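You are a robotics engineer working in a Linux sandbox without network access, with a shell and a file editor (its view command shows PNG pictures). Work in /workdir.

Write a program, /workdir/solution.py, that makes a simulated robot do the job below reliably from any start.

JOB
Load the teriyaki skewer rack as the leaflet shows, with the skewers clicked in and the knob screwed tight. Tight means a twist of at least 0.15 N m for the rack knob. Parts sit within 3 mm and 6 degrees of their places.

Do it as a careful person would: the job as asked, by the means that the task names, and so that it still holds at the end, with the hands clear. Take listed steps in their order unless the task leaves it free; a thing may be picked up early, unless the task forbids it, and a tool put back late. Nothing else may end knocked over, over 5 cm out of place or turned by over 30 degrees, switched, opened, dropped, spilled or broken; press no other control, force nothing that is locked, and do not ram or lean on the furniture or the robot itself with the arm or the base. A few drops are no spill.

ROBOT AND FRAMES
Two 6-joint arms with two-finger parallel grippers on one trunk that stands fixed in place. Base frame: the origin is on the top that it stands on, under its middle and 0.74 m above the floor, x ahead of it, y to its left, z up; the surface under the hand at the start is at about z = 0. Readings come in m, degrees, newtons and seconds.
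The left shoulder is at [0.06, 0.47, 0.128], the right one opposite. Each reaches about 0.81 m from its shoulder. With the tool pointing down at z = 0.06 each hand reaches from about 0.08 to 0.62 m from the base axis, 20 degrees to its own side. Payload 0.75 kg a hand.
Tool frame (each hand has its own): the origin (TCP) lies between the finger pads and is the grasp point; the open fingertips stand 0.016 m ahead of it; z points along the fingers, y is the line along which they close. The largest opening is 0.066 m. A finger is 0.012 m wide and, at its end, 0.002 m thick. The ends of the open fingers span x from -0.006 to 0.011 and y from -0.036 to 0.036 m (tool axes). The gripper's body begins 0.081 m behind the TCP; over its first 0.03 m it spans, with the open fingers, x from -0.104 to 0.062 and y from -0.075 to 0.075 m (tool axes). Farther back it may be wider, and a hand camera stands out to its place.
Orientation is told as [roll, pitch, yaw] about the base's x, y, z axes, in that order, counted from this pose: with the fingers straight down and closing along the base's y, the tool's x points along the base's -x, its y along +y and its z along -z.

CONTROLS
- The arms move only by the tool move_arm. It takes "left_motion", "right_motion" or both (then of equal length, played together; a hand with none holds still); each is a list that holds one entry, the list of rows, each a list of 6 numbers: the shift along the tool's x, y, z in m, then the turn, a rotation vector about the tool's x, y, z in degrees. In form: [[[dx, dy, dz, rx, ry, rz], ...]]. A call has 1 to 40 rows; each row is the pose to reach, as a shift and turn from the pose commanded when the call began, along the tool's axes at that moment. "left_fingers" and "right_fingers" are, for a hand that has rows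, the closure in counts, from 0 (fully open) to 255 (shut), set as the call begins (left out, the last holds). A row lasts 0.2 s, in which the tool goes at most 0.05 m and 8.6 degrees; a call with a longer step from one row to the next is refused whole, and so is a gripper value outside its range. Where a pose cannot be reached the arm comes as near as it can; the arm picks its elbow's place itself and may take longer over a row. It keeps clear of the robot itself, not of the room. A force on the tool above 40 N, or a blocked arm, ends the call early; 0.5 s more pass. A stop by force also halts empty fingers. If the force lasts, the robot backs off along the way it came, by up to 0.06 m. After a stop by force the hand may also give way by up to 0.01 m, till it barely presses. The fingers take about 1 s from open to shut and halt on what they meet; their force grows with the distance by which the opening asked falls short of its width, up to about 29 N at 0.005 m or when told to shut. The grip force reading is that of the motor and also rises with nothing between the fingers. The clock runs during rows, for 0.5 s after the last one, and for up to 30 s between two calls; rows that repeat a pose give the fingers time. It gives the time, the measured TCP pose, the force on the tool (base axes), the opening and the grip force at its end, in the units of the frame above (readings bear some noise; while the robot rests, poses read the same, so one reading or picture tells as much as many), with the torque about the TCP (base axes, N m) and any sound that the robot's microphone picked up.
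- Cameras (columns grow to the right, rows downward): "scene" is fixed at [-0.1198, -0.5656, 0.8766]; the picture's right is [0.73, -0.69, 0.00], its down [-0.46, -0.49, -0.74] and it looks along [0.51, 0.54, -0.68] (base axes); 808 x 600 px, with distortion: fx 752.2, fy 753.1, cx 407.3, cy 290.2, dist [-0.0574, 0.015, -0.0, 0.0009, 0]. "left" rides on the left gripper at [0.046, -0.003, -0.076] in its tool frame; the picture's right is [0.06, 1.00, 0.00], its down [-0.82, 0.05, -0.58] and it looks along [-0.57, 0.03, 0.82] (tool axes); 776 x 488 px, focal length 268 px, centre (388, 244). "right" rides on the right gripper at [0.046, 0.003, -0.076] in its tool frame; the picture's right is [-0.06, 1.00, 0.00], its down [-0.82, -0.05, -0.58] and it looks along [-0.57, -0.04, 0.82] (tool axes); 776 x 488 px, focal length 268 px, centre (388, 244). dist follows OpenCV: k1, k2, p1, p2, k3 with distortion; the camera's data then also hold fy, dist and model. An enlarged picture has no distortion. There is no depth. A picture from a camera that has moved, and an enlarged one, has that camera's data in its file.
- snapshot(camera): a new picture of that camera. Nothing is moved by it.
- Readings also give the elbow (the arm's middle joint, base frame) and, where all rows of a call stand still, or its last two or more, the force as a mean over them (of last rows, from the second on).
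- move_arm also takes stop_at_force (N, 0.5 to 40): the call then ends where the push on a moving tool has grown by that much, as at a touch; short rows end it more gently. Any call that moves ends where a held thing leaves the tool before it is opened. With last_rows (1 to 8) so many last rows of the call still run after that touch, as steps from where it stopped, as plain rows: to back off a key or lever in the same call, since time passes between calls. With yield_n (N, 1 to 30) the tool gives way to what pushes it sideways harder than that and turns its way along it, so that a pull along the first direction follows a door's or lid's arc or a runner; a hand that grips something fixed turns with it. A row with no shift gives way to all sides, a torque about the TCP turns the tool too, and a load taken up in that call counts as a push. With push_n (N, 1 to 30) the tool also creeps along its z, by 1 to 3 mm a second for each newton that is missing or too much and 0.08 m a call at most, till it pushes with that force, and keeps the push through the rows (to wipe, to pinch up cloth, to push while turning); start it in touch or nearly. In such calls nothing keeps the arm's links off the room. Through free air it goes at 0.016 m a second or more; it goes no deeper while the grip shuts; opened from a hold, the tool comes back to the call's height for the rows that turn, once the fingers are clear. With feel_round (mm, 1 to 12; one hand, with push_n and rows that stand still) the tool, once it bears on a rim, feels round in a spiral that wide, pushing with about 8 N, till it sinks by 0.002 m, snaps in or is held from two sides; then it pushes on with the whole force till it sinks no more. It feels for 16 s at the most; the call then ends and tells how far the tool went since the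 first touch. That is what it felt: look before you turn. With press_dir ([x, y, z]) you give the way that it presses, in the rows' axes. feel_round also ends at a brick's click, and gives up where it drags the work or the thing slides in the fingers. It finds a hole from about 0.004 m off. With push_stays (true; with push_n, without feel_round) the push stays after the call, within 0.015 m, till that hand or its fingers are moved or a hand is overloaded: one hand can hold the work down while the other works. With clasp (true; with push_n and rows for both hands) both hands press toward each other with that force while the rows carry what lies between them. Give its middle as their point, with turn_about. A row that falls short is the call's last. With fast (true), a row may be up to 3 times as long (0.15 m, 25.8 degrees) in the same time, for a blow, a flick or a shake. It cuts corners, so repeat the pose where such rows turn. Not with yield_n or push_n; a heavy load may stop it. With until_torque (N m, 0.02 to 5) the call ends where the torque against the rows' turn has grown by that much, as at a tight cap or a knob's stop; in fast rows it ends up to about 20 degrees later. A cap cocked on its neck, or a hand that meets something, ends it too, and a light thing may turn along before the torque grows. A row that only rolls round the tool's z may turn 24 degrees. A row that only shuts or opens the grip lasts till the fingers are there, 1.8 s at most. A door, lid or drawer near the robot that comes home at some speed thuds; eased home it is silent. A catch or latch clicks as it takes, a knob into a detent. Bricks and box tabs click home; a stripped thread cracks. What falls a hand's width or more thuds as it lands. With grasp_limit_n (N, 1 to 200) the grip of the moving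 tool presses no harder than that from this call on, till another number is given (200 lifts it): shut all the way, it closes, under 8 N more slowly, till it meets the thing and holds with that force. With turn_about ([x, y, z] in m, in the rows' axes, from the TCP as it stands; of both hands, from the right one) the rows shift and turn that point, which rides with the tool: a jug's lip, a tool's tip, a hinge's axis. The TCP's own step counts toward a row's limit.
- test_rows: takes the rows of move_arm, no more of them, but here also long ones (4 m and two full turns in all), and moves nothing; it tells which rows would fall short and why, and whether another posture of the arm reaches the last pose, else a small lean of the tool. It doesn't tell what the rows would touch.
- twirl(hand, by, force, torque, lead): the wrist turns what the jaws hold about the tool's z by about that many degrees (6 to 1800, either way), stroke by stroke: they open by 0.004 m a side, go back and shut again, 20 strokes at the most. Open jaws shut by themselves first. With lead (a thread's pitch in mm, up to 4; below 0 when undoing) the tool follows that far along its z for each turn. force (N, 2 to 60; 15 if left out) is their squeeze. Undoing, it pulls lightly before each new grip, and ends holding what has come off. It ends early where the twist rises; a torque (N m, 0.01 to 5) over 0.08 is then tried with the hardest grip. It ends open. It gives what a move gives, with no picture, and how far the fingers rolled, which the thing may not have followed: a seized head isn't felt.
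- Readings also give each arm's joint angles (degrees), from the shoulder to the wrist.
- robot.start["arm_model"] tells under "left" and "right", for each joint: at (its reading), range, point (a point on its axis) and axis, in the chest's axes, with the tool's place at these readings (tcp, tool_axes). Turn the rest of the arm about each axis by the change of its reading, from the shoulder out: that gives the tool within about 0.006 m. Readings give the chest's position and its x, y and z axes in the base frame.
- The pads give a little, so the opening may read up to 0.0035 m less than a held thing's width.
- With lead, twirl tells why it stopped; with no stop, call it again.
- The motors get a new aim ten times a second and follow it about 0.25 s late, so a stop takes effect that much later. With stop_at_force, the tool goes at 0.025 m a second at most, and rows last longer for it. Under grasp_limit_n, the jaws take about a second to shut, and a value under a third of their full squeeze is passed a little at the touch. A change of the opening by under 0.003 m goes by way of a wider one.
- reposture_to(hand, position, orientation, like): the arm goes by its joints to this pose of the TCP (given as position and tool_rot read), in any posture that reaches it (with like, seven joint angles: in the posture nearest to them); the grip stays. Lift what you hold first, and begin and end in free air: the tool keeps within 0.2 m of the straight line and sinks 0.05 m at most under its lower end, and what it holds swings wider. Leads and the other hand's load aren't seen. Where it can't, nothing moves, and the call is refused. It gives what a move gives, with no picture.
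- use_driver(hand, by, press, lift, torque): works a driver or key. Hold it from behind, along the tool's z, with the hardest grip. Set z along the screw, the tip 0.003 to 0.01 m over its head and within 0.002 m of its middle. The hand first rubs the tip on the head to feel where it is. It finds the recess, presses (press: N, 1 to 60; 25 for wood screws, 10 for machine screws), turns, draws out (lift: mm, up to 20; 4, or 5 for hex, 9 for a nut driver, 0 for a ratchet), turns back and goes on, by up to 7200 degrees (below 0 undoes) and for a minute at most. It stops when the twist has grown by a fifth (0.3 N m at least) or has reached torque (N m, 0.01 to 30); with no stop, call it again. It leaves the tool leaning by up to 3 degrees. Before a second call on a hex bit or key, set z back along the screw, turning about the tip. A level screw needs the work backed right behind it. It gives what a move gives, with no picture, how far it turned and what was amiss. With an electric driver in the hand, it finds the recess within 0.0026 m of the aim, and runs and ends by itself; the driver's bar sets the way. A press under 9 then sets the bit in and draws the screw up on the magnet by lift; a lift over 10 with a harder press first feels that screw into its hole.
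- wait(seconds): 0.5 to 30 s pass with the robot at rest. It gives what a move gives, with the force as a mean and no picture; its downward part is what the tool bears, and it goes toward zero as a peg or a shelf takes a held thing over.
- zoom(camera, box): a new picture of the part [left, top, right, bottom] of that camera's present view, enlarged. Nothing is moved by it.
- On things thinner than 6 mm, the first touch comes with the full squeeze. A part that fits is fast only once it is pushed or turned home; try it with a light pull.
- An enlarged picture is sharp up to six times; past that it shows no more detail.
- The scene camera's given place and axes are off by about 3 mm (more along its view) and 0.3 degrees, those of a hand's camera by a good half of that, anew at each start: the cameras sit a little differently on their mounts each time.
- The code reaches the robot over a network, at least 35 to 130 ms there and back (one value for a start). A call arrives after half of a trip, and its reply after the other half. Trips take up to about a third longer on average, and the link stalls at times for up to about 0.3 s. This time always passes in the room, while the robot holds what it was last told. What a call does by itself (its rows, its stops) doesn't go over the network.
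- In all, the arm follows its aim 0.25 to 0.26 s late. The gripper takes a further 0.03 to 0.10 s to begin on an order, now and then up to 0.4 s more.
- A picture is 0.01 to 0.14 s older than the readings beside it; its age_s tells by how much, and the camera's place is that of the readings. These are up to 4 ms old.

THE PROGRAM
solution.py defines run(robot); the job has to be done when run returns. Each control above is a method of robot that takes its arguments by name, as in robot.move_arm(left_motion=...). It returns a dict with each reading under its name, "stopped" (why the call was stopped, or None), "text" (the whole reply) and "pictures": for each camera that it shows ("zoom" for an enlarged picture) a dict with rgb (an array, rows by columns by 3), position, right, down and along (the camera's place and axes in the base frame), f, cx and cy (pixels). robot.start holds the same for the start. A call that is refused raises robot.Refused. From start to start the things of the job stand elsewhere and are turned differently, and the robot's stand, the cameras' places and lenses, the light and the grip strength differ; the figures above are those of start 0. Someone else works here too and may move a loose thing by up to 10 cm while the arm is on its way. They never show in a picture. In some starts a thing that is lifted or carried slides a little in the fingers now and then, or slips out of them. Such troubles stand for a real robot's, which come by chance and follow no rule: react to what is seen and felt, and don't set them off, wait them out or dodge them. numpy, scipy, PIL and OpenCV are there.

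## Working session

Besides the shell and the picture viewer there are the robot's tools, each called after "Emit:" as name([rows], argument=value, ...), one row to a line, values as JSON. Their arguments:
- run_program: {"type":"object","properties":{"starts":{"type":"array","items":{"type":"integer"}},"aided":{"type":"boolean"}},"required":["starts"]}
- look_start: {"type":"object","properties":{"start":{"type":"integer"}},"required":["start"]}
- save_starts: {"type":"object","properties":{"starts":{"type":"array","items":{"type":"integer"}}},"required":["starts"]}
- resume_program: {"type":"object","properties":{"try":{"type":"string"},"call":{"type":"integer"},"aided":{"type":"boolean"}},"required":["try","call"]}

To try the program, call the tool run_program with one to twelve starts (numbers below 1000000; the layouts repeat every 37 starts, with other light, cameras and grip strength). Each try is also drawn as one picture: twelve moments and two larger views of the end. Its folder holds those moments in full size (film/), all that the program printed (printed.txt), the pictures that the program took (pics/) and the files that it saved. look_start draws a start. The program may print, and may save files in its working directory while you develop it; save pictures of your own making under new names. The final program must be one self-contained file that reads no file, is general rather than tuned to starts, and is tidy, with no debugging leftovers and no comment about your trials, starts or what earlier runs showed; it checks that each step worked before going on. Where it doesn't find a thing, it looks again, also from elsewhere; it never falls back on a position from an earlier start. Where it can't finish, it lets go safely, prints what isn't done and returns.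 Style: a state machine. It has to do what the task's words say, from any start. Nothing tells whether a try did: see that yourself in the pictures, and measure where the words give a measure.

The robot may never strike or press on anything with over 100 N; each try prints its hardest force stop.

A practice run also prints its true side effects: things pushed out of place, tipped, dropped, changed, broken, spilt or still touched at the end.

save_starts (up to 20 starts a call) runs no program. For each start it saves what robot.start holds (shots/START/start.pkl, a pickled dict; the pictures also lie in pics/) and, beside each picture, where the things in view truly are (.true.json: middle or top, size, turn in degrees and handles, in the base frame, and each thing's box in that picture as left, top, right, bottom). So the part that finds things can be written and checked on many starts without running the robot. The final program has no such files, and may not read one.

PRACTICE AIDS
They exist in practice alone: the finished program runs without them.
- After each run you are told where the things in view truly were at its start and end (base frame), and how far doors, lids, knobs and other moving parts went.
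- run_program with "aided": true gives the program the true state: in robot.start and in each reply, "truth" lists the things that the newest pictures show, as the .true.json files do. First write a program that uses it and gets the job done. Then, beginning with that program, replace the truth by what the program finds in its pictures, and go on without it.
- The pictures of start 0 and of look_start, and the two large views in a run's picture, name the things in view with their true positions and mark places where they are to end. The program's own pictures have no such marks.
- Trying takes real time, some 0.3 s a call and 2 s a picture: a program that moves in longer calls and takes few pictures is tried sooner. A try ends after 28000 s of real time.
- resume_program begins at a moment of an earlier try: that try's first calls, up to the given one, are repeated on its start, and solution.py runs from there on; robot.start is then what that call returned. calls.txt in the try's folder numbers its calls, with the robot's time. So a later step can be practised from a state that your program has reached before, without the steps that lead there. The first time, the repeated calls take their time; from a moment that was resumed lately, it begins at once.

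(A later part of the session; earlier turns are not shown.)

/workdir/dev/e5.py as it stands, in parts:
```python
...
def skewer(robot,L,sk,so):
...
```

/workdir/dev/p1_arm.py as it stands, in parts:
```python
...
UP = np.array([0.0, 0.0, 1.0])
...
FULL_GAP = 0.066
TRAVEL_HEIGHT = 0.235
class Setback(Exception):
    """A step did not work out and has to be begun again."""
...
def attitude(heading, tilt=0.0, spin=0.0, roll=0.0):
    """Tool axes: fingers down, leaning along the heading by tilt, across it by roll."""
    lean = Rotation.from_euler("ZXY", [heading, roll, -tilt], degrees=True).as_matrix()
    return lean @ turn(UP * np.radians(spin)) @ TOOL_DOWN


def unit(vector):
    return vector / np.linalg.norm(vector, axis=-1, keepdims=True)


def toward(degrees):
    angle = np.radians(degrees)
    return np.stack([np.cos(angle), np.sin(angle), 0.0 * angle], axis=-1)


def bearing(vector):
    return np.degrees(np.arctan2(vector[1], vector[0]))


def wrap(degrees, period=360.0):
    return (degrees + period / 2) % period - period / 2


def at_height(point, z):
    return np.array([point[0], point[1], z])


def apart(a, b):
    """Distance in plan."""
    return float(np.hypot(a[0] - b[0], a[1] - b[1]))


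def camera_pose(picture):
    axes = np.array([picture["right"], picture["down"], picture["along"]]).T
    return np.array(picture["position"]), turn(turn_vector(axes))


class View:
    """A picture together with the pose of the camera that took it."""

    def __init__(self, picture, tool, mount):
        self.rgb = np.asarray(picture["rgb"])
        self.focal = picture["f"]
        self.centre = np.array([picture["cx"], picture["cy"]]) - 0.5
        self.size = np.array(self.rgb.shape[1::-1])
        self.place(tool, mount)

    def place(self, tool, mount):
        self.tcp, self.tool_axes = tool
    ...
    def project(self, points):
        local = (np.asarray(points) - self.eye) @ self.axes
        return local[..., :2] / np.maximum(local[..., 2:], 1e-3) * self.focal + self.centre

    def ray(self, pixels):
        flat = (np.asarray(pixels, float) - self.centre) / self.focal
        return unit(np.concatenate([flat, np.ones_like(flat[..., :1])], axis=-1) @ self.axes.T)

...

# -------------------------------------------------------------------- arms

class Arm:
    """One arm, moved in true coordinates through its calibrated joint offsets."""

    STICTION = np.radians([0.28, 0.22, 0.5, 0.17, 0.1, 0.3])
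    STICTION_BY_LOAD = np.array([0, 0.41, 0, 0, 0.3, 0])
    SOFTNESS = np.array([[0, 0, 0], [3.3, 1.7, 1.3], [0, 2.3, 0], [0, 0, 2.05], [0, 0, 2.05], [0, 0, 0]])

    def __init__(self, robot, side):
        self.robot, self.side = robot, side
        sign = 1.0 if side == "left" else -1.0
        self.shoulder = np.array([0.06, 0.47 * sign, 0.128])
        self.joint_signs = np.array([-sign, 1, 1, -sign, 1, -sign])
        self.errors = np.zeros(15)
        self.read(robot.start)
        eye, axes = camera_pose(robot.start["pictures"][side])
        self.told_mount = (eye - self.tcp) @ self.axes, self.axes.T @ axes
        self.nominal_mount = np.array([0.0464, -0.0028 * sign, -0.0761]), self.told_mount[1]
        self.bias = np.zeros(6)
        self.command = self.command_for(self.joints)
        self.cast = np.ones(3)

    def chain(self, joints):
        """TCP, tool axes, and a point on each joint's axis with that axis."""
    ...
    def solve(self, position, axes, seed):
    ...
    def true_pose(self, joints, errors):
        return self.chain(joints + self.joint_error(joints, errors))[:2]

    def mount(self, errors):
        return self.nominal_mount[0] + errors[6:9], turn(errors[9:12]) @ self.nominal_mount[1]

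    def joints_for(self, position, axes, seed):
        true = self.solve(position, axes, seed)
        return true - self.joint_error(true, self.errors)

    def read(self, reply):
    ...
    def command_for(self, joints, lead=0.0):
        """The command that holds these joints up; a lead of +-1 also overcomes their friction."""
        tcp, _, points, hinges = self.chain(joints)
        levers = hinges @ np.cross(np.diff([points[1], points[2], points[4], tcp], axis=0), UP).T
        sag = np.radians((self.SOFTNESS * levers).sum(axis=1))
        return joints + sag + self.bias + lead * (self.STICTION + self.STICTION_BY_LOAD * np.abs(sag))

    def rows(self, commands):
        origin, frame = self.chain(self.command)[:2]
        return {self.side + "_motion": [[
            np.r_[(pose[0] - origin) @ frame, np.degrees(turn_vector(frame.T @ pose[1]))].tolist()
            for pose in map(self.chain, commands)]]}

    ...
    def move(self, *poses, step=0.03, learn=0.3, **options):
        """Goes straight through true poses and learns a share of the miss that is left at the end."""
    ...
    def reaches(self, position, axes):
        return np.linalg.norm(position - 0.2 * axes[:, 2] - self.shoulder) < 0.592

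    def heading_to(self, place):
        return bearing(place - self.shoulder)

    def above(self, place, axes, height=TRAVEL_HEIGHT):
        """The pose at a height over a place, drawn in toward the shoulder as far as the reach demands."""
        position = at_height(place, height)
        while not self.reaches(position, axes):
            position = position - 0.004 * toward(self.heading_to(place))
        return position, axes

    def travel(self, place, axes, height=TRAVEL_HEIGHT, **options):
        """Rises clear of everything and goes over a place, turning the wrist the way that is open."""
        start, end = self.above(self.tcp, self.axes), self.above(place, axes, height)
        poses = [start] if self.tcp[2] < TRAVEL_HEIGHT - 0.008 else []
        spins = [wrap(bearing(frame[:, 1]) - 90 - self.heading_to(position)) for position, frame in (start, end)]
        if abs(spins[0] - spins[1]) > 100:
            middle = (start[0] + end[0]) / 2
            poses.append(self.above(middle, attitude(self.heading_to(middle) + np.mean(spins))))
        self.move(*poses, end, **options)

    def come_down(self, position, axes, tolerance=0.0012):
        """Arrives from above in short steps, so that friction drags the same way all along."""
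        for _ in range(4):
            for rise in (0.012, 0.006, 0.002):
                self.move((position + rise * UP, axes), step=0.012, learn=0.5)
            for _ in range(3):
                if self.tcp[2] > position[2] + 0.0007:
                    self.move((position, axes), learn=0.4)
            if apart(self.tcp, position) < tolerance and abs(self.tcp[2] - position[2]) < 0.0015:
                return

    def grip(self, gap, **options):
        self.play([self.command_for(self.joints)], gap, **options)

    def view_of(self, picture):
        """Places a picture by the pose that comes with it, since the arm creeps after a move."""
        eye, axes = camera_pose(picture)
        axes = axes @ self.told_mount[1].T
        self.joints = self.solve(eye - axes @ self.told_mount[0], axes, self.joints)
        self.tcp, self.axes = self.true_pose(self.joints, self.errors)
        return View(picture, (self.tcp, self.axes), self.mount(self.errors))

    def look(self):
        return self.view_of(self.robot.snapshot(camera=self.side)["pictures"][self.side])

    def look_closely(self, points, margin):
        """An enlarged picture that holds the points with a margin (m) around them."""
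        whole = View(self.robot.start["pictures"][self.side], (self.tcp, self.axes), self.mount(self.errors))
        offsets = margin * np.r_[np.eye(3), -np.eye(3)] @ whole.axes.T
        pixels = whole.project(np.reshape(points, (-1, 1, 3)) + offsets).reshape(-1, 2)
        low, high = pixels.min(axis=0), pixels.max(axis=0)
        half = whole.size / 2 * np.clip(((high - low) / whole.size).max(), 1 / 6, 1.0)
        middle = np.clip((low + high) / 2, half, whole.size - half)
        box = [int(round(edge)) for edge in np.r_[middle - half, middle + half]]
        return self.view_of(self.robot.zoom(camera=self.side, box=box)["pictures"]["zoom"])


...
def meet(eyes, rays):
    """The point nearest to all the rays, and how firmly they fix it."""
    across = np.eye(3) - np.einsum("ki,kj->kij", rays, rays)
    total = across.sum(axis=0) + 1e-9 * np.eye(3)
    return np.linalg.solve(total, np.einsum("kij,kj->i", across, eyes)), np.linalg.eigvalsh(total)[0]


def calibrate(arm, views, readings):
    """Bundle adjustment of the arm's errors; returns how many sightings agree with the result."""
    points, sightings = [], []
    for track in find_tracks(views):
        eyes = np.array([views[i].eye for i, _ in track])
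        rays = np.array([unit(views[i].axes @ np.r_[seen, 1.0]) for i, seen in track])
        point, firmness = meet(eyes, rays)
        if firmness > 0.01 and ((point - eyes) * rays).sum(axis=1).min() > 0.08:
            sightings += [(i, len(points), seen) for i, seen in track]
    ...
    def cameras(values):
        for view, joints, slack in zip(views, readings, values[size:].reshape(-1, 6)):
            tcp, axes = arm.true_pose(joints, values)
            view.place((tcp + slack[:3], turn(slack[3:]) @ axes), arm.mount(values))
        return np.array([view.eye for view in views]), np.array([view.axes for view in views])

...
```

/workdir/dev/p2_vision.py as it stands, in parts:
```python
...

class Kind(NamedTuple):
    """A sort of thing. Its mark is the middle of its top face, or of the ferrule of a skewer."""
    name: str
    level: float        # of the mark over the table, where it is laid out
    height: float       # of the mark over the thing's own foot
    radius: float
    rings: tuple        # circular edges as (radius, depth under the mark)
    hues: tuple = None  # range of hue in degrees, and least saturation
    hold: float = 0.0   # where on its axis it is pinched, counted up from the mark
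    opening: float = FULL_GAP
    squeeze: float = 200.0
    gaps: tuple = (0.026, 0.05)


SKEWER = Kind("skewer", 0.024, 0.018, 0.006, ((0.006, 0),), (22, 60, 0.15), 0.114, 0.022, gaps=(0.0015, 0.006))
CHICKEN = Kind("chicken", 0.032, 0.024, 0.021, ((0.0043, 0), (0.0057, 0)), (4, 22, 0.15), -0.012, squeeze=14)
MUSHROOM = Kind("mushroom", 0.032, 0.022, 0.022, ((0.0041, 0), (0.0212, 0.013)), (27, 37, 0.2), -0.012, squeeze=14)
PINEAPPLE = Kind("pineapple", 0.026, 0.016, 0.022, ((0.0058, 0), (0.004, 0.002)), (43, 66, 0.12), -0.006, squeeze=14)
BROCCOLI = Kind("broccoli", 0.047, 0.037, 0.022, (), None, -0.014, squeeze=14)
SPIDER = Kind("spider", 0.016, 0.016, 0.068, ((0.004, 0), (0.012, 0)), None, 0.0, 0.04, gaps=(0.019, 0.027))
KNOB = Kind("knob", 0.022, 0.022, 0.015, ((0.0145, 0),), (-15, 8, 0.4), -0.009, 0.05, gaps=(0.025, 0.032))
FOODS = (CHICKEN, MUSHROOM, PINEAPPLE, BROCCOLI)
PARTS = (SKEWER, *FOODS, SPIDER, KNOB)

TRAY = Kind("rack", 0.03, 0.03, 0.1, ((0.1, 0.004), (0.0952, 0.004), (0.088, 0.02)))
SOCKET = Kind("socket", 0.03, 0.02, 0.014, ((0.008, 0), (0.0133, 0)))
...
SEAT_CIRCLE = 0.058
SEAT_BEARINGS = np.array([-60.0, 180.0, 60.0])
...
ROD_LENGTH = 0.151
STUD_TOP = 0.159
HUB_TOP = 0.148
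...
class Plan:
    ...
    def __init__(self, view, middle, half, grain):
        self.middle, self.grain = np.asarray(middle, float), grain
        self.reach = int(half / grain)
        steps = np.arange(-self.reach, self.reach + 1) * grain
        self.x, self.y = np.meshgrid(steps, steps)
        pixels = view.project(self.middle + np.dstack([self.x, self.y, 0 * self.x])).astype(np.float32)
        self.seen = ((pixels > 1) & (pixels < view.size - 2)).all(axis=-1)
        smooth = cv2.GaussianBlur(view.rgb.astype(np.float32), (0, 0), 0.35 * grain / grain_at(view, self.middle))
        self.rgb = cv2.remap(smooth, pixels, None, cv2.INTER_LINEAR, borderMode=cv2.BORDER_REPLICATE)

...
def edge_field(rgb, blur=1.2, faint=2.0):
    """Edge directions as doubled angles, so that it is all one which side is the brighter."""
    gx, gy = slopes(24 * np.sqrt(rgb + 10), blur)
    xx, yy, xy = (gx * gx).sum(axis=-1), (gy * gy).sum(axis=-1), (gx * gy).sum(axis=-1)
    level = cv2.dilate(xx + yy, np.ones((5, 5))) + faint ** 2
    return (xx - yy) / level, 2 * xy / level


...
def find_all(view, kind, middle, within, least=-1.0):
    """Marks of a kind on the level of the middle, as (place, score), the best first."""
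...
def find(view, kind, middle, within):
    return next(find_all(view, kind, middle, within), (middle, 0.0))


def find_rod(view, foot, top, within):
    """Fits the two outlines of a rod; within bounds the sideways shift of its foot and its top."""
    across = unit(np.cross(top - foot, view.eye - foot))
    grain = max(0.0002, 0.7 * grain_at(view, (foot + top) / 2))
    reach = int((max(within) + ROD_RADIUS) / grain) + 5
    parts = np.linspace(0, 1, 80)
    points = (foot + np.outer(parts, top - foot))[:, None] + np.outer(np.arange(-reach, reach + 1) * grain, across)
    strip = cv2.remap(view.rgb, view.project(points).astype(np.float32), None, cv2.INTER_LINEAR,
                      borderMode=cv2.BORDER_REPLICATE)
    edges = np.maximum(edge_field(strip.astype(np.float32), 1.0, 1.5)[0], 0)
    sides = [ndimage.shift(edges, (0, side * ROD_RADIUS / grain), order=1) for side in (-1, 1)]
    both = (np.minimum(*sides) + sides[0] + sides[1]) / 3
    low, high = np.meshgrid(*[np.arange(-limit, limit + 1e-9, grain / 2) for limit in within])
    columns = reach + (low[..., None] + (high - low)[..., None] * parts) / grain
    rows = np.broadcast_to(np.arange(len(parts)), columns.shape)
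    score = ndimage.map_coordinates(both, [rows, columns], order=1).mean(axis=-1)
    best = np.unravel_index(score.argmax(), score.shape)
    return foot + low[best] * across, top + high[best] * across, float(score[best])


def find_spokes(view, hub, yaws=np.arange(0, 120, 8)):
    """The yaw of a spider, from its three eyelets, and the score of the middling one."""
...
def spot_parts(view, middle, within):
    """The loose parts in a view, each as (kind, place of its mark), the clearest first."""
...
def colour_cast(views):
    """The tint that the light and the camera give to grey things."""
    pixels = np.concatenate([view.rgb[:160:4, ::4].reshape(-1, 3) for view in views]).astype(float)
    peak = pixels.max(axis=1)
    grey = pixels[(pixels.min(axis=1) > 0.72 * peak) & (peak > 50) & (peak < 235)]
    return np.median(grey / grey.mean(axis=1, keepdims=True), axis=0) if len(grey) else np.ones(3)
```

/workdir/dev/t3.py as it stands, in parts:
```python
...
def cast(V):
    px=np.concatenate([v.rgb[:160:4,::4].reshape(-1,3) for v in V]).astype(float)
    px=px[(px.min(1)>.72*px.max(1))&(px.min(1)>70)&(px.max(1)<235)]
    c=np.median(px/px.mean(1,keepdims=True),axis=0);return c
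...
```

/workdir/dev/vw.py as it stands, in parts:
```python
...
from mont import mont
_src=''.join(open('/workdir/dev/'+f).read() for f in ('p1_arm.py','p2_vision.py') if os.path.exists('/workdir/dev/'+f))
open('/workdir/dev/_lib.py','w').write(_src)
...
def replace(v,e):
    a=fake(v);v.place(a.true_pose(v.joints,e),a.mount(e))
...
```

View /workdir/pics/m1.png

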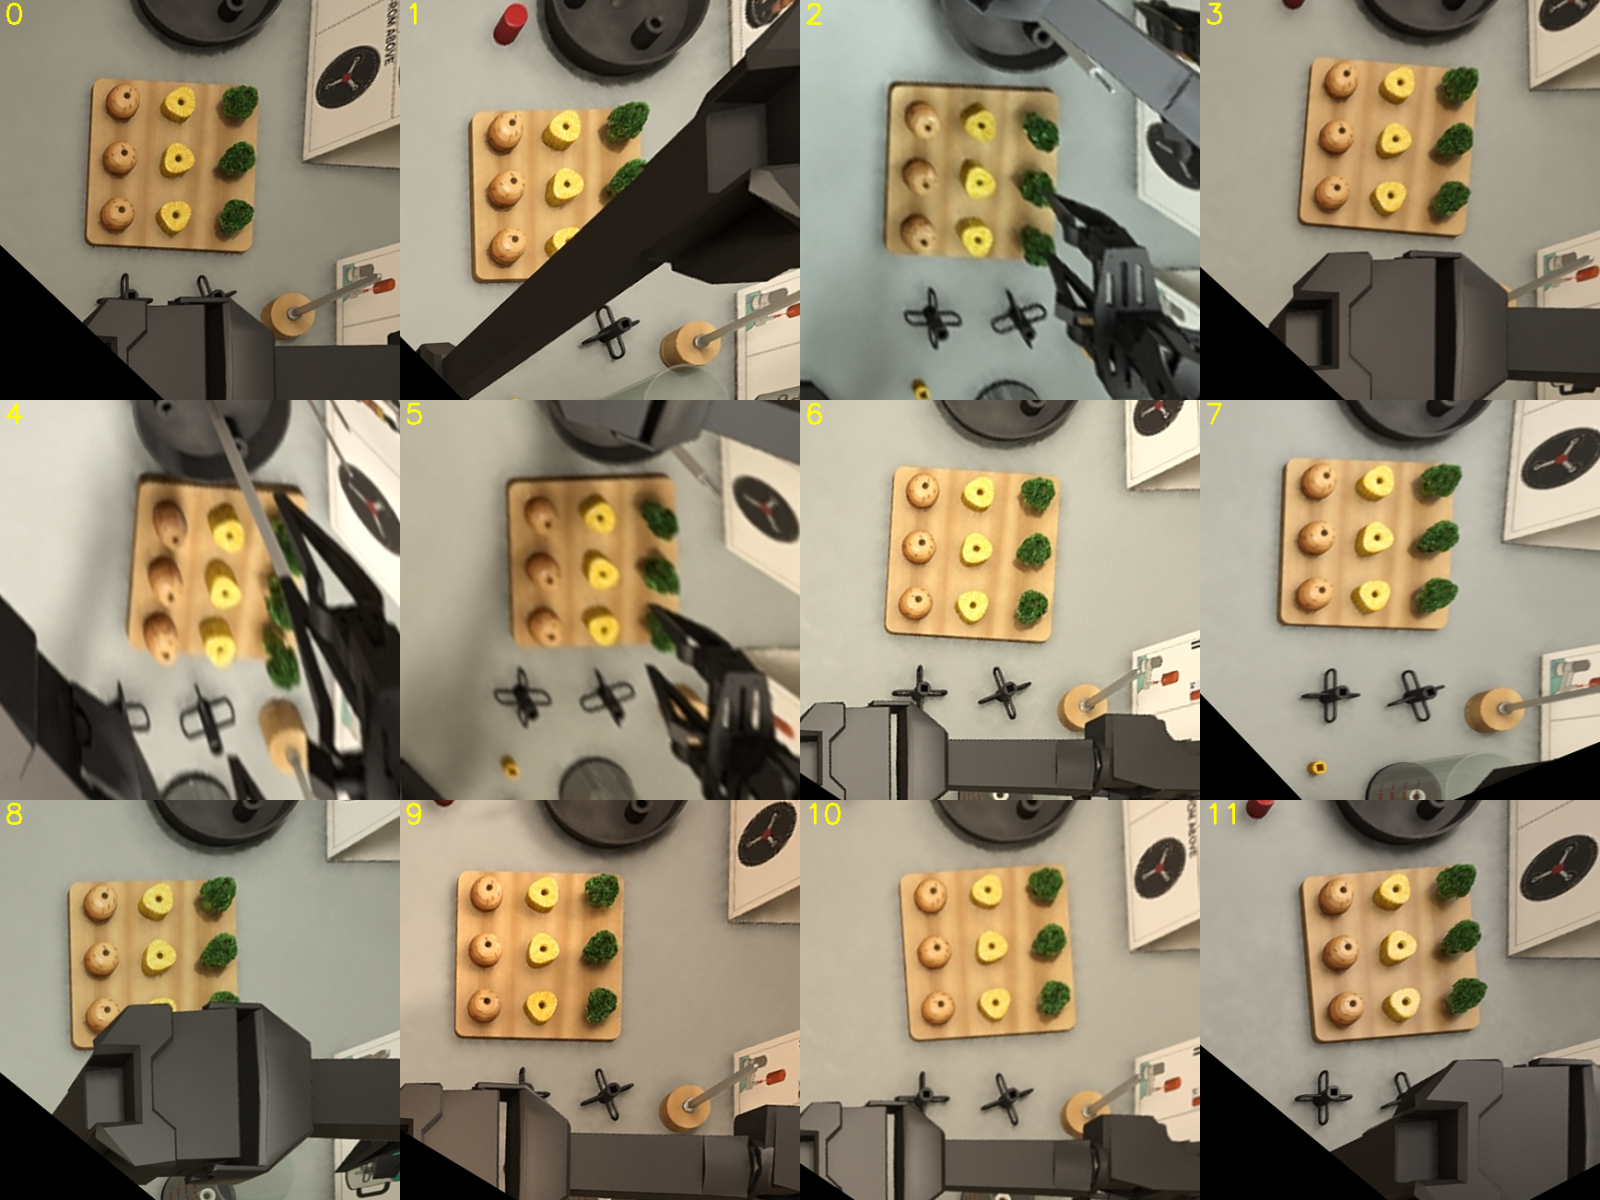

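```bash
cd /workdir/dev; python - <<'E'
s=open('p1_arm.py').read()
s=s.replace('''    def __init__(self, picture, tool, mount):
        self.rgb = np.asarray(picture["rgb"])
''','''    def __init__(self, picture, arm):
        self.rgb, self.cast, self.joints = np.asarray(picture["rgb"]), arm.cast, arm.joints
''').replace('''        self.place(tool, mount)

    def place''','''        self.place((arm.tcp, arm.axes), arm.mount(arm.errors))

    def place''')
a=s.index('    def ray(self, pixels)');b=s.index('# -------------------------------------------------------------------- arms')
s=s[:a]+'''    def holds(self, pixels):
        return ((pixels > 1) & (pixels < self.size - 2)).all(axis=-1)


'''+s[b:]
s=s.replace('View(picture, (self.tcp, self.axes), self.mount(self.errors))','View(picture, self)')
s=s.replace('View(self.robot.start["pictures"][self.side], (self.tcp, self.axes), self.mount(self.errors))','View(self.robot.start["pictures"][self.side], self)')
s=s.replace('def calibrate(arm, views, readings):','def calibrate(arm, views):').replace('''for view, joints, slack in zip(views, readings, values[size:].reshape(-1, 6)):
            tcp, axes = arm.true_pose(joints, values)''','''for view, slack in zip(views, values[size:].reshape(-1, 6)):
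            tcp, axes = arm.true_pose(view.joints, values)''')
s=s.replace('''def camera_pose(picture):''','''def off_segment(points, start, end):
    """Distance of points from a line segment."""
    span = end - start
    part = np.clip((points - start) @ span / (span @ span + 1e-12), 0, 1)
    return np.linalg.norm(points - start - np.outer(part, span), axis=1)


def camera_pose(picture):''')
a=s.index('    def travel(');b=s.index('    def come_down')
s=s[:a]+'''    def route(self, place, axes, height=TRAVEL_HEIGHT):
        """Poses that rise clear of everything and go over a place, turning the wrist the way that is open."""
        start, end = self.above(self.tcp, self.axes), self.above(place, axes, height)
        poses = [start] if self.tcp[2] < TRAVEL_HEIGHT - 0.008 else []
        first, last = (wrap(bearing(frame[:, 1]) - 90 - self.heading_to(position)) for position, frame in (start, end))
        for part in np.linspace(0, 1, int(abs(last - first) / 100) + 2)[1:-1]:
            position = start[0] + part * (end[0] - start[0])
            heading = self.heading_to(position) + first + part * (last - first)
            poses.append(self.above(position, attitude(heading, np.degrees(np.arccos(min(-axes[2, 2], 1))))))
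        return poses + [end]

    def travel(self, place, axes, height=TRAVEL_HEIGHT, **options):
        self.move(*self.route(place, axes, height), **options)

    def watch(self, place, ahead=0.0, aside=0.0, height=TRAVEL_HEIGHT):
        """Points the open hand at a place from over it, or from as near as the reach allows."""
        heading = self.heading_to(place)
        for ahead in np.arange(ahead, -0.4, -0.005):
            position = at_height(place + ahead * toward(heading) + aside * toward(heading + 90), height)
            tilt, roll = -np.degrees(np.arctan2([ahead, aside], height - place[2] + 0.04))
            if self.reaches(position, attitude(heading, tilt, roll=roll)):
                break
        self.travel(position, attitude(heading, tilt, roll=roll), height, gap=FULL_GAP)

    def clearance(self, position, axes, gap, balls):
        """The least distance of hand and forearm from balls given as rows of x, y, z, radius."""
        local = (balls[:, :3] - position) @ axes
        local[:, 1] = np.abs(local[:, 1])
        boxes = np.r_[self.FINGER_BOXES + [0, gap / 2, 0], self.BODY_BOXES]
        outside = np.maximum(boxes[:, 0, None] - local, local - boxes[:, 1, None]).clip(0)
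        points = self.chain(self.solve(position, axes, self.posture(position, axes)))[2]
        forearm = off_segment(balls[:, :3], points[2], points[4]) - 0.045
        return (np.minimum(np.linalg.norm(outside, axis=-1).min(axis=0), forearm) - balls[:, 3]).min()

    def posture(self, position, axes):
        """Rough joint values for a pose, with the elbow up."""
        heading = self.heading_to(position - 0.2 * axes[:, 2])
        return np.radians([heading, 30, 80, 0, 60, wrap(heading + 90 - bearing(axes[:, 1]))])

    def can_take(self, poses, gap, balls):
        """Whether the poses are within reach and clear of the balls and of the robot itself."""
        if not all(self.reaches(*pose) and self.clearance(*pose, gap, balls) > 0.003 for pose in poses):
            return False
        commands = [self.command_for(self.joints_for(*pose, self.posture(*pose)))
                    for pose in self.route(*poses[0]) + poses]
        return self.side + " hand would fall short" not in self.robot.test_rows(**self.rows(commands))

'''+s[b:]
s=s.replace('''    def grip(self, gap''','''    def lower(self, position, axes, lag=0.003):
        """Sinks toward a pose in short steps, until the tool stays behind by the lag or something snaps in."""
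        for z in np.linspace(self.tcp[2], position[2], int(abs(self.tcp[2] - position[2]) / 0.0025) + 2)[1:]:
            self.move((at_height(position, z), axes), learn=0)
            if self.tcp[2] - z > lag or "snap" in self.reply["text"]:
                return

    def grip(self, gap''')
s=s.replace('''    def __init__(self, robot, side):''','''    FINGER_BOXES = np.array([[[-8, 0, 4], [11, 8, 16]], [[-16, 0, -14], [16, 16, 4]],
                             [[-22, 0, -32], [22, 24, -14]], [[-28, 0, -73], [28, 28, -32]]]) / 1000
    BODY_BOXES = np.array([[[-34, 0, -110], [34, 77, -73]], [[0, 0, -95], [63, 12, -70]],
                           [[-116, 0, -200], [30, 30, -92]]]) / 1000

    def __init__(self, robot, side):''').replace(''', [0, 0, 0]])

    FINGER''',''', [0, 0, 0]])
    FINGER''')
open('p1_arm.py','w').write(s)

s=open('p2_vision.py').read()
a=s.index('class Kind');b=s.index('FOODS =')
s=s[:a]+'''class Kind(NamedTuple):
    """A sort of thing. Its mark is the middle of its top face, or of the ferrule of a skewer."""
    name: str
    level: float        # of the mark over the table, where it is laid out
    height: float       # of the mark over the thing's own foot
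    radius: float
    rings: tuple        # circular edges as (radius, depth under the mark)
    hues: tuple = None  # range of hue in degrees, and least saturation
    hold: float = 0.0   # height of the TCP over the mark in the grip
    opening: float = 0.058
    squeeze: float = 14.0
    gaps: tuple = (0.026, 0.05)
    tilts: tuple = (15, 22, 30, 36)


SKEWER = Kind("skewer", 0.024, 0.018, 0.003, ((0.006, 0),), (22, 60, 0.15), 0.124, 0.022, 200, (0.0015, 0.006), (15, 21, 26))
CHICKEN = Kind("chicken", 0.032, 0.024, 0.021, ((0.0043, 0), (0.0057, 0)), (2, 25, 0.15), -0.002)
MUSHROOM = Kind("mushroom", 0.032, 0.022, 0.022, ((0.0041, 0), (0.0212, 0.013)), (25, 45, 0.2), 0.0)
PINEAPPLE = Kind("pineapple", 0.026, 0.016, 0.021, ((0.0058, 0), (0.004, 0.002)), (42, 68, 0.12), 0.0045)
BROCCOLI = Kind("broccoli", 0.047, 0.037, 0.021, (), None, -0.005)
SPIDER = Kind("spider", 0.016, 0.016, 0.012, ((0.004, 0), (0.012, 0)), None, 0.0095, 0.04, 200, (0.019, 0.027), (0, 12, 22))
KNOB = Kind("knob", 0.022, 0.022, 0.015, ((0.0145, 0),), (-15, 8, 0.3), 0.001, 0.045, 200, (0.025, 0.032), (0, 12, 22))
'''+s[b:]
s=s.replace("self.seen = ((pixels > 1) & (pixels < view.size - 2)).all(axis=-1)","self.seen = view.holds(pixels)")
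s=s.replace('''    strip = cv2.remap(view.rgb, view.project(points).astype(np.float32), None, cv2.INTER_LINEAR,
                      borderMode=cv2.BORDER_REPLICATE)
    edges = np.maximum(edge_field(strip.astype(np.float32), 1.0, 1.5)[0], 0)
''','''    pixels = view.project(points).astype(np.float32)
    strip = cv2.remap(view.rgb, pixels, None, cv2.INTER_LINEAR, borderMode=cv2.BORDER_REPLICATE)
    edges = np.maximum(edge_field(strip.astype(np.float32), 1.0, 1.5)[0], 0) * view.holds(pixels)
''')
open('p2_vision.py','w').write(s)
E
cat > p3_task.py <<'E'


def measure(kind, views, guess, within):
    """The place of a mark in space, from views taken side by side."""
    for _ in range(2):
        places, scores = zip(*(find(view, kind, guess, within) for view in views))
        eyes = np.array([view.eye for view in views])
        rays = unit(np.array(places) - eyes)
        place = meet(eyes, rays)[0]
        miss = np.linalg.norm(np.cross(place - eyes, rays), axis=1).max()
        note('measure', kind.name, place * 1e3, np.array(scores), round(miss * 1e3, 2))
        if min(scores) < 0.2 or miss > 0.002 or abs(place[2] - guess[2]) > 0.016:
            raise Setback(f"the {kind.name} cannot be measured")
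        guess = place
    return guess


# -------------------------------------------------------------------- rack

def column(foot, height, radius):
    """An upright obstacle as a pile of balls."""
    return [np.r_[foot + z * UP, radius] for z in np.arange(height - radius, -radius, -0.008)]


class Rack:
    """Where the rack stands and what is on it. Heights count from the sockets' tops."""

    def __init__(self, arm):
        self.arm = arm
        self.centre = self.seats = self.stud = None
        self.yaw = 0.0
        self.loads = [[], [], []]
        self.braced = False

    def pile_top(self, seat):
        return self.seats[seat] + sum(kind.height for kind in self.loads[seat][1:]) * UP

    def balls(self):
        balls = column(self.centre, HUB_TOP - SPIDER.height, 0.009) + column(self.centre, STUD_TOP, 0.004)
        balls += [np.r_[self.centre + 0.097 * toward(angle) - 0.009 * UP, 0.005] for angle in range(0, 360, 6)]
        for seat, load in enumerate(self.loads):
            if load:
                balls += column(self.seats[seat], ROD_LENGTH, SKEWER.radius)
                balls += column(self.seats[seat], (self.pile_top(seat) - self.centre)[2], 0.023)
        return balls

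    def sight(self):
        """Finds the tray near where it last stood, then measures it and all that stands on it."""
        arm = self.arm
        arm.watch(self.centre, height=SURVEY_HEIGHT)
        self.centre, score = find(arm.look(), TRAY, self.centre, 0.15)
        if score < 0.3:
            self.centre = None
            raise Setback("the rack is not where it was")
        views = []
        for aside in (-0.07, 0.07):
            arm.watch(self.centre, aside=aside)
            views.append(arm.look_closely(self.centre, 0.105))
        self.centre = self.stud = measure(TRAY, views, self.centre, 0.012)
        self.seats = np.tile(self.centre, (3, 1))
        votes = 0j
        for view, (seat, load) in itertools.product(views, enumerate(self.loads)):
            for place, score in find_all(view, load[-1] if load[1:] else SOCKET, self.pile_top(seat), 0.07, 0.15):
                if abs(apart(place, self.centre) - SEAT_CIRCLE) < 0.005:
                    votes += score ** 3 * np.exp(3j * np.radians(bearing(place - self.centre) - SEAT_BEARINGS[0]))
        self.yaw += wrap(np.degrees(np.angle(votes)) / 3 - self.yaw, 120)
        self.seats = self.centre + SEAT_CIRCLE * toward(self.yaw + SEAT_BEARINGS)
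        note('rack', self.centre * 1e3, round(self.yaw, 2), round(abs(votes), 2))
        for seat, load in enumerate(self.loads):
            if load:
                self.sight_rod(seat)
        if self.braced:
            self.sight_hub()

    def sight_rod(self, seat):
        """Moves a seat to right under the tip of its skewer."""
        top = self.seats[seat] + (ROD_LENGTH - 0.008) * UP
        foot = at_height(top, max(self.pile_top(seat)[2] + 0.003, top[2] - 0.08))
        eyes, rays = [], []
        for aside in (-0.055, 0.055):
            self.arm.watch((foot + top) / 2, -0.015, aside)
            view = self.arm.look_closely([foot, top], 0.012)
            _, tip, score = find_rod(view, foot, top, (0.005, 0.006))
            note('rod', seat, (_ - foot) * 1e3, (tip - top) * 1e3, round(score, 2))
            if score < 0.25:
                raise Setback("a skewer does not stand in its socket")
            eyes.append(at_height(view.eye, tip[2]))
            rays.append(unit(tip - eyes[-1]))
        self.seats[seat, :2] = meet(np.array(eyes), np.array(rays))[0][:2]
        self.stud = self.seats.mean(axis=0)
        note('seat', seat, (self.seats[seat] - top)[:2] * 1e3)

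    def sight_hub(self):
        """Takes the stud's place from the spider's hub, which has to lie on the post's shoulder."""
        guess, views = self.stud + HUB_TOP * UP, []
        for aside in (-0.025, 0.025):
            self.arm.watch(guess, aside=aside)
            views.append(self.arm.look_closely(guess, 0.022))
        hub = measure(SPIDER, views, guess, 0.005)
        note('hub', (hub - guess) * 1e3)
        self.stud = at_height(hub, self.centre[2])

    def check_tray(self, view):
        place, score = find(view, TRAY, self.centre, 0.012)
        note('tray', (place - self.centre) * 1e3, round(score, 2))
        if score < 0.2 or apart(place, self.centre) > 0.003:
            raise Setback("the rack has been moved")


class Grasp(NamedTuple):
    """A way to hold an upright part; it stays upright as long as the tilt is kept."""
    arm: Arm
    kind: Kind
    tilt: float
    heading: float

    @property
    def axes(self):
        return attitude(self.heading, self.tilt)

    def pose(self, mark, rise=0.0):
        back = 0.0002 * max(self.tilt - 15, 0)
        return mark + (self.kind.hold + rise) * UP - back * toward(self.heading), self.axes

    def viewpoints(self, mark):
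        tcp, axes = self.pose(mark)
        return [(tcp + axes @ [0, side * (0.026 + 0.15 * self.kind.hold), -0.06], axes) for side in (-1, 1)]


class Sighting(NamedTuple):
    kind: Kind
    mark: np.ndarray
    yaw: float


# --------------------------------------------------------------------- job

LAYERS = (SKEWER, CHICKEN, MUSHROOM, CHICKEN, PINEAPPLE, BROCCOLI)
SPINS = (0, 25, -25, 50, -50, 75, -75, 100, -100, 130, -130, 160, -160)
SURVEY_HEIGHT = 0.26
PATIENCE = 8

# Poses for calibration as x, y, z, tilt, spin, roll, and the places that cover each arm's part of the table.
TOURS = {
    "left": [(0.25, 0.42, 0.30, -10, 0, 0), (0.36, 0.44, 0.30, -15, 0, 0), (0.34, 0.33, 0.28, 0, -50, 0),
             (0.22, 0.30, 0.26, 10, 20, 0), (0.22, 0.22, 0.24, 25, 50, 0), (0.30, 0.20, 0.30, -15, 0, 0),
             (0.30, 0.17, 0.26, 0, 40, 20), (0.30, 0.17, 0.26, 0, 40, -20), (0.33, 0.15, 0.25, 0, 130, 0),
             (0.33, 0.15, 0.25, 0, 70, 0), (0.28, 0.05, 0.24, 15, 50, 0), (0.25, 0.07, 0.24, 0, -20, 0)],
    "right": [(0.28, -0.40, 0.28, 0, 0, 0), (0.22, -0.30, 0.26, 15, -40, 0), (0.30, -0.25, 0.28, -15, 0, 0),
              (0.30, -0.17, 0.26, 0, -40, 20), (0.30, -0.17, 0.26, 0, -40, -20), (0.33, -0.15, 0.25, 0, -130, 0),
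              (0.33, -0.12, 0.25, 0, -70, 0), (0.28, -0.05, 0.24, 20, -40, 0), (0.28, -0.12, 0.24, 0, 20, 0)]}
SURVEYS = {
    "left": [(0.21, 0.12), (0.37, 0.13), (0.42, 0.30), (0.48, 0.45), (0.30, 0.45), (0.23, 0.32)],
    "right": [(0.25, -0.04), (0.39, -0.04), (0.39, -0.19), (0.25, -0.19)]}


class Job:
    """The state machine. Each state does one stage, checks it, and returns the next state."""

    def __init__(self, robot):
        self.left, self.right = Arm(robot, "left"), Arm(robot, "right")
        self.arm = self.left
        self.rack = Rack(self.left)
        self.steps = [(kind, seat) for kind in LAYERS for seat in range(3)] + [(SPIDER, None), (KNOB, None)]
        self.sightings, self.vacated = [], []
        self.part = self.grasp = self.held = None
        self.setbacks = 0

    @property
    def kind(self):
        return self.steps[0][0]

    @property
    def seat(self):
        return self.steps[0][1]

    # ---- helpers

    def use(self, arm):
        """Only one arm is out at a time."""
        if arm is not self.arm:
            self.park()
        self.arm = arm
        return arm

    def park(self):
        self.arm.travel(self.arm.shoulder + [0.22, 0, 0], attitude(0), 0.29)

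    def scan(self, place, within, aside=0.0):
        """Looks at a place and renews what is known of the things round it."""
        place = at_height(place, 0.025)
        self.arm.watch(place, aside=aside, height=SURVEY_HEIGHT)
        view = self.arm.look_closely(place, within)
        self.record(view, place, within + 0.02)
        if self.rack.centre is None:
            centre, score = find(view, TRAY, at_height(place, TRAY.level), within + 0.02)
            self.rack.centre = centre if score > 0.35 else None

    def record(self, view, place, within):
        seen = [Sighting(kind, mark, find_spokes(view, mark)[0] if kind is SPIDER else 0.0)
                for kind, mark in spot_parts(view, place, within)]
        note('seen', ' '.join('%s(%.0f,%.0f)' % (s.kind.name[:2], *s.mark[:2] * 1e3) for s in seen))
        self.sightings = seen + [old for old in self.sightings if apart(old.mark, place) > within / 2
                                 and all(apart(old.mark, new.mark) > 0.03 for new in seen)]

    def loose_parts(self):
        """Sighted parts of the kind that is due, the handiest first."""
        home = self.rack.centre if self.kind is SKEWER else self.left.shoulder
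        parts = [part for part in self.sightings if part.kind is self.kind
                 and all(apart(part.mark, seat) > 0.025 for seat in self.rack.seats)]
        return sorted(parts, key=lambda part: apart(part.mark, home))

    def balls(self):
        """All known obstacles but the part in work."""
        balls = self.rack.balls()
        for kind, mark, _ in self.sightings:
            if apart(mark, self.part.mark) > 0.02:
                balls += column(mark, ROD_LENGTH if kind is SKEWER else 0.001, kind.radius)
        return np.array(balls)

    def plan_grasp(self, arm, tilt, mark):
        radial, balls = arm.heading_to(mark), self.balls()
        spins = sorted(wrap(self.part.yaw + SEAT_BEARINGS - radial), key=abs) if self.kind is SPIDER else SPINS
        for spin in spins:
            grasp = Grasp(arm, self.kind, tilt, radial + spin)
            poses = grasp.viewpoints(mark) + [grasp.pose(mark, 0.05), grasp.pose(mark)]
            if arm.can_take(poses, self.kind.opening, balls):
                return grasp
        return None

    def plan_delivery(self, tilt):
        """The tool's axes over the rack and, for food, how low the TCP can go there."""
        rack, kind, balls = self.rack, self.kind, self.balls()
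        target = rack.stud if self.seat is None else rack.seats[self.seat]
        radial = self.left.heading_to(target)
        spins = sorted(wrap(rack.yaw + SEAT_BEARINGS - radial), key=abs) if kind is SPIDER else SPINS
        if kind in FOODS:
            lowest = rack.pile_top(self.seat)[2] + kind.height + kind.hold + 0.006
            heights = np.maximum(lowest, target[2] + np.array([0.095, 0.11, 0.125, 0.145]))
        else:
            heights = [target[2] + kind.hold + (0 if kind is SKEWER else HUB_TOP)]
        balls = balls[np.linalg.norm(balls[:, :2] - target[:2], axis=1) > 0.005]
        for height, spin in itertools.product(heights, spins):
            axes = attitude(radial + spin, tilt)
            poses = [(at_height(target, z), axes) for z in (TRAVEL_HEIGHT, height)]
            if self.left.can_take(poses, kind.opening, balls):
                return axes, height
        return None

    def tcp_for(self, mark, axes):
        """Where the TCP has to be for the held part's mark to be at a place."""
        return mark - axes @ self.held

    def look_at_held(self, also=()):
        """A picture of the held part, and the place of its mark."""
        guess = self.arm.tcp + self.arm.axes @ self.held
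        view = self.arm.look_closely([guess, *also], 0.022)
        mark, score = find(view, self.kind._replace(hues=None), guess, 0.008)
        note('held', (mark - guess) @ self.arm.axes * 1e3, round(score, 2), self.arm.gap)
        if score < 0.2 or not self.holding():
            raise Setback(f"the {self.kind.name} does not sit in the fingers")
        return view, mark

    def confirm_hold(self, also=()):
        view, mark = self.look_at_held(also)
        held = (mark - view.tcp) @ view.tool_axes
        if np.linalg.norm(held - self.held) > (0.007 if self.kind is SKEWER else 0.003):
            raise Setback(f"the {self.kind.name} has slid in the fingers")
        self.held = held
        return view

    def holding(self):
        return self.held is not None and self.kind.gaps[0] < self.arm.gap < self.kind.gaps[1]

    def carry(self, mark, axes):
        """Takes the held part over a place; a hanging skewer goes round whatever stands tall."""
        arm, goal = self.arm, at_height(self.tcp_for(mark, axes), TRAVEL_HEIGHT)
        if self.kind is SKEWER:
            start = at_height(arm.tcp, TRAVEL_HEIGHT)
            tall = np.array([at_height(ball, TRAVEL_HEIGHT) for ball in self.balls() if ball[2] > 0.1])
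            corners = [arm.above((start + goal) / 2 + [x, y, 0], axes)[0]
                       for x, y in itertools.product(np.linspace(-0.14, 0.14, 15), repeat=2)]
            arm.travel(max(corners, key=lambda corner: min(
                0.035, off_segment(tall, start, corner).min(), off_segment(tall, corner, goal).min())
                - 0.02 * (apart(start, corner) + apart(corner, goal))), axes, step=0.015)
        arm.travel(goal, axes, step=0.02)

    def let_go(self):
        arm = self.arm
        arm.grip(min(arm.gap + 0.016, self.kind.opening))
        self.held = None
        arm.move((arm.tcp + 0.04 * UP, arm.axes), step=0.01, learn=0)
        arm.travel(arm.tcp, arm.axes, step=0.02)

    def set_down(self, mark, axes):
        arm, position = self.arm, self.tcp_for(mark, axes)
        self.carry(mark, axes)
        arm.move((position + 0.05 * UP, axes), step=0.02)
        arm.come_down(position + (0.022 if self.kind is SKEWER else 0.01) * UP, axes)
        arm.lower(position - 0.012 * UP, axes, lag=0.002)
        note('set down', (arm.tcp - position) * 1e3)
        self.let_go()
        self.sightings.append(self.part._replace(mark=mark))

    # ---- states

    def start(self):
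        for arm in (self.left, self.right):
            arm.travel(arm.tcp, arm.axes, 0.3)
        return self.calibrate_arms

    def calibrate_arms(self):
        for arm in (self.right, self.left):
            if arm.errors.any():
                continue
            views = []
            for *position, tilt, spin, roll in TOURS[self.use(arm).side]:
                arm.move((position, attitude(arm.heading_to(position), tilt, spin, roll)))
                views.append(arm.look())
            if calibrate(arm, views) < 60:
                arm.errors = np.zeros_like(arm.errors)
                raise Setback("the camera shows too little to calibrate the arm")
            arm.cast = colour_cast(views)
            note('calibrated', arm.side, arm.errors.tolist(), arm.cast.tolist())
            for place in SURVEYS[arm.side]:
                self.scan(place, 0.12)
        return self.sight_rack

    def search(self):
        """Looks the table over again, from other places each time, nearest to the hand first."""
        shift = 0.04 * toward(137 * self.setbacks)[:2] * min(self.setbacks, 2)
        places = [(arm, place + shift) for arm in (self.left, self.right) for place in SURVEYS[arm.side]]
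        for arm, place in sorted(places, key=lambda entry: (entry[0] is not self.arm, apart(entry[1], self.arm.tcp))):
            rack_lost = self.rack.centre is None
            self.use(arm)
            self.scan(place, 0.12)
            if rack_lost and self.rack.centre is not None:
                return self.sight_rack
            if not rack_lost and self.loose_parts():
                return self.choose_part
        raise Setback(f"no {'rack' if self.rack.centre is None else self.kind.name} is to be seen")

    def sight_rack(self):
        if self.rack.centre is None:
            return self.search
        self.use(self.left)
        self.rack.sight()
        return self.choose_part

    def choose_part(self):
        """Plans for the left arm to fetch the next part, else for the right arm to bring it nearer."""
        for self.part in self.loose_parts():
            for tilt in self.kind.tilts:
                self.grasp = self.plan_grasp(self.left, tilt, self.part.mark)
                if self.grasp and self.plan_delivery(tilt):
                    return self.approach
            self.grasp = self.plan_grasp(self.right, 15, self.part.mark)
            if self.grasp:
                return self.approach
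        if self.loose_parts():
            self.sightings = [part for part in self.sightings if part.kind is not self.kind]
            raise Setback(f"no {self.kind.name} is within reach")
        return self.search

    def approach(self):
        """Makes sure that the part still lies there, and measures it from close by."""
        grasp, mark = self.grasp, self.part.mark
        note('grasp', grasp.arm.side, mark * 1e3, grasp.tilt, round(grasp.heading - grasp.arm.heading_to(mark)))
        arm = self.use(grasp.arm)
        self.scan(mark, 0.045, aside=0.04 if self.kind is SKEWER else 0.0)
        there = [part for part in self.loose_parts() if apart(part.mark, mark) < 0.02]
        if not there:
            self.scan(mark, 0.13)
            raise Setback(f"the {self.kind.name} is not where it was")
        self.part, views = there[0], []
        self.sightings = [part for part in self.sightings if part is not self.part]
        viewpoints = grasp.viewpoints(self.part.mark)
        arm.travel(*viewpoints[0], gap=self.kind.opening)
        for pose in viewpoints:
            arm.move(pose)
            views.append(arm.look_closely(self.part.mark, 0.032))
        mark = measure(self.kind, views, self.part.mark, 0.014)
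        self.part = self.part._replace(mark=mark)
        return self.pick

    def pick(self):
        arm, grasp, mark = self.arm, self.grasp, self.part.mark
        arm.move(grasp.pose(mark, 0.05), learn=0.5)
        arm.come_down(*grasp.pose(mark))
        note('at grasp', (arm.tcp - grasp.pose(mark)[0]) * 1e3, arm.force)
        arm.grip(0, grasp_limit_n=self.kind.squeeze)
        self.held = (mark - arm.tcp) @ arm.axes * [1, 0, 1]
        view, mark = self.look_at_held()
        self.held = (mark - view.tcp) @ view.tool_axes
        arm.move((arm.tcp + 0.045 * UP, grasp.axes), step=0.006, learn=0)
        if arm is self.right:
            return self.ferry
        if self.kind in FOODS:
            self.vacated.append(mark - self.kind.height * UP)
        return {SKEWER: self.seat_skewer, SPIDER: self.seat_spider, KNOB: self.seat_knob}.get(self.kind, self.thread)

    def ferry(self):
        """Puts the part down on a spot from which the left arm has taken another."""
        for spot in sorted(self.vacated, key=lambda spot: apart(spot, self.left.shoulder)):
            mark = spot + self.kind.height * UP
            grasp = (all(apart(spot, part.mark) > 0.05 for part in self.sightings)
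                     and self.plan_grasp(self.right, self.grasp.tilt, mark))
            if grasp:
                self.set_down(mark, grasp.axes)
                return self.choose_part
        raise Setback("there is no free spot between the arms")

    def seat_skewer(self):
        arm, socket = self.arm, self.rack.seats[self.seat]
        axes, _ = self.plan_delivery(self.grasp.tilt)
        self.carry(socket, axes)
        for _ in range(3):
            arm.move((self.tcp_for(socket + 0.04 * UP, axes), axes), step=0.012)
            socket, score = find(self.confirm_hold([socket]), SOCKET, socket, 0.005)
            note('socket', (socket - self.rack.seats[self.seat]) * 1e3, round(score, 2))
            if score < 0.25:
                raise Setback("the rack has been moved")
            position = self.tcp_for(socket, axes)
            arm.come_down(position + 0.021 * UP, axes, tolerance=0.0008)
            note('over socket', (arm.tcp - position) * 1e3)
            arm.lower(position - 0.014 * UP, axes, lag=0.005)
            note('in socket', (arm.tcp - position) * 1e3, arm.force)
            if "snap" in arm.reply["text"]:
                self.let_go()
                return self.check_skewer
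        raise Setback("the skewer does not click in")

    def check_skewer(self):
        seat = self.seat
        state = self.next_step()
        self.rack.sight_rod(seat)
        return state

    def thread(self):
        """Passes a piece over the skewer's tip and takes it as far down as the hand has room."""
        arm, kind = self.arm, self.kind
        tip = self.rack.seats[self.seat] + ROD_LENGTH * UP
        axes, lowest = self.plan_delivery(self.grasp.tilt)
        self.carry(tip, axes)
        self.confirm_hold()
        foot, top = tip - 0.055 * UP, tip - 0.025 * UP
        found = find_rod(arm.look_closely([foot, top], 0.012), foot, top, (0.003, 0.003))
        note('rod ahead', (found[0] - foot) * 1e3, (found[1] - top) * 1e3, round(found[2], 2))
        if found[2] < 0.25:
            raise Setback("the rack has been moved")
        entry = self.tcp_for(tip + kind.height * UP, axes)
        arm.come_down(entry + 0.004 * UP, axes)
        note('over tip', (arm.tcp - entry) * 1e3, arm.force)
        arm.lower(entry - 0.012 * UP, axes)
        note('on tip', (arm.tcp - entry) * 1e3, arm.force, lowest)
        if arm.tcp[2] > entry[2] - 0.009:
            raise Setback("the piece does not pass the tip")
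        for z in np.linspace(arm.tcp[2], lowest, 5)[1:]:
            arm.move((at_height(entry, z), axes), step=0.005, learn=0)
            note('  down', (arm.tcp - at_height(entry, z)) * 1e3, arm.force)
            if arm.tcp[2] > z + 0.004:
                break
        self.let_go()
        return self.check_pile

    def check_pile(self):
        mark = self.rack.pile_top(self.seat) + self.kind.height * UP
        for aside in (0.0, 0.05, -0.05):
            self.arm.watch(mark, aside=aside)
            place, score = find(self.arm.look_closely(mark, 0.035), self.kind, mark, 0.006)
            note('pile', (place - mark) * 1e3, round(score, 2))
            if score > 0.15:
                return self.next_step()
        raise Setback(f"the {self.kind.name} is not on its skewer")

    def seat_spider(self):
        arm, rack = self.arm, self.rack
        hub = rack.stud + HUB_TOP * UP
        axes, _ = self.plan_delivery(self.grasp.tilt)
        for _ in range(3):
            self.carry(hub, axes)
            self.confirm_hold()
            view = arm.look()
            rack.check_tray(view)
            yaw, score = find_spokes(view, view.tcp + view.tool_axes @ self.held, rack.yaw + np.array([-8, 0, 8]))
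            wanted = rack.yaw + np.mean(wrap(bearing((rack.seats - rack.stud).T) - SEAT_BEARINGS - rack.yaw))
            note('spokes', yaw, wanted, score)
            if score < 0.2:
                raise Setback("the spider hangs askew")
            axes = attitude(bearing(view.tool_axes[:, 1]) - 90 + wanted - yaw, self.grasp.tilt)
            position = self.tcp_for(hub, axes)
            arm.come_down(position + 0.031 * UP, axes, tolerance=0.0008)
            arm.lower(position - 0.01 * UP, axes, lag=0.0035)
            note('spider', (arm.tcp - position) * 1e3, arm.force)
            if abs(arm.tcp[2] - position[2]) < 0.005:
                self.let_go()
                return self.check_spider
        raise Setback("the spider does not go down")

    def check_spider(self):
        self.rack.braced = True
        state = self.next_step()
        self.rack.sight_hub()
        return state

    def seat_knob(self):
        """Feels the stud's top with the knob's underside, then lets the stud into the hole."""
        arm = self.arm
        top = self.rack.stud + (STUD_TOP + KNOB.height) * UP
        axes = attitude(self.stroke()[0], self.grasp.tilt)
        self.carry(top, axes)
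        self.confirm_hold()
        self.rack.check_tray(arm.look())
        position = self.tcp_for(top, axes)
        beside = position + 0.006 * axes[:, 1]
        arm.come_down(beside + 0.005 * UP, axes, tolerance=0.002)
        arm.lower(beside - 0.009 * UP, axes, lag=0.002)
        position[2] = arm.tcp[2]
        note('stud top', (arm.tcp - beside) * 1e3, arm.force)
        arm.come_down(position + 0.002 * UP, axes, tolerance=0.0006)
        arm.lower(position - 0.008 * UP, axes, lag=0.002)
        for angle in range(0, 1080, 45):
            note('knob', angle, (arm.tcp - position) * 1e3, arm.force)
            if arm.tcp[2] < position[2] - 0.003:
                return self.screw
            arm.move((position + (0.0008 + angle * 2e-6) * toward(angle) - (position[2] - arm.tcp[2] + 0.0025) * UP, axes), learn=0)
        raise Setback("the knob does not find the stud")

    def stroke(self):
        """The first and last heading of a tightening stroke, as wide as the reach allows."""
        position = at_height(self.rack.stud, TRAVEL_HEIGHT)
        radial = self.left.heading_to(position)
        half = max(spin for spin in range(0, 151, 10)
                   if spin == 0 or self.left.reaches(position, attitude(radial + spin, self.grasp.tilt)))
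        return radial + half, radial - half

    def screw(self):
        """Turns stroke by stroke until the twist stands well above that of free running."""
        arm, tilt, twists = self.arm, self.grasp.tilt, []
        first, last = self.stroke()
        heading, turned = first, 0
        while turned < 3600:
            excess = twists[-1] - np.median(twists) if twists else 0.0
            if len(twists) > 2 and min(twists[-2:]) - np.median(twists) > 0.25:
                note('tight', turned, np.array(twists[-10:]), np.median(twists), arm.tcp * 1e3)
                arm.grip(0)
                self.let_go()
                return self.next_step()
            if heading <= last:
                note('stroke', turned, (arm.tcp - self.rack.stud) * 1e3, arm.force, np.array(twists[-20:]))
                height = arm.tcp[2]
                arm.grip(KNOB.opening)
                arm.move(*[(at_height(self.rack.stud, height), attitude(back, tilt))
                           for back in np.linspace(last, first, 4)[1:]])
                arm.come_down(at_height(self.rack.stud, height), attitude(first, tilt), tolerance=0.0008)
                arm.grip(0)
                heading = first
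                if not self.holding():
                    raise Setback("the knob has left the stud")
            step = 4 if excess > 0.07 else 15
            heading, turned = heading - step, turned + step
            arm.move((at_height(self.rack.stud, arm.tcp[2] - (0.002 if turned < 720 else 0.0002)),
                      attitude(heading, tilt)), learn=0)
            twists.append(arm.reply["left_ft_torque"][2])
        raise Setback("the knob does not come tight")

    def next_step(self):
        kind, seat = self.steps.pop(0)
        if seat is not None:
            self.rack.loads[seat].append(kind)
        self.setbacks = 0
        return self.choose_part if self.steps else self.finish

    def recover(self):
        """Puts back what is still held and takes a fresh look at the rack."""
        if self.holding():
            self.set_down(self.part.mark, self.grasp.axes)
        self.held = None
        if self.setbacks >= PATIENCE:
            return self.finish
        self.arm.travel(self.arm.tcp, self.arm.axes, step=0.015)
        return self.calibrate_arms

    def finish(self):
        self.park()
        return None


def run(robot):
    job = Job(robot)
    state = job.start
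    while state and job.setbacks < PATIENCE + 3:
        try:
            state = state()
        except (Setback, robot.Refused) as trouble:
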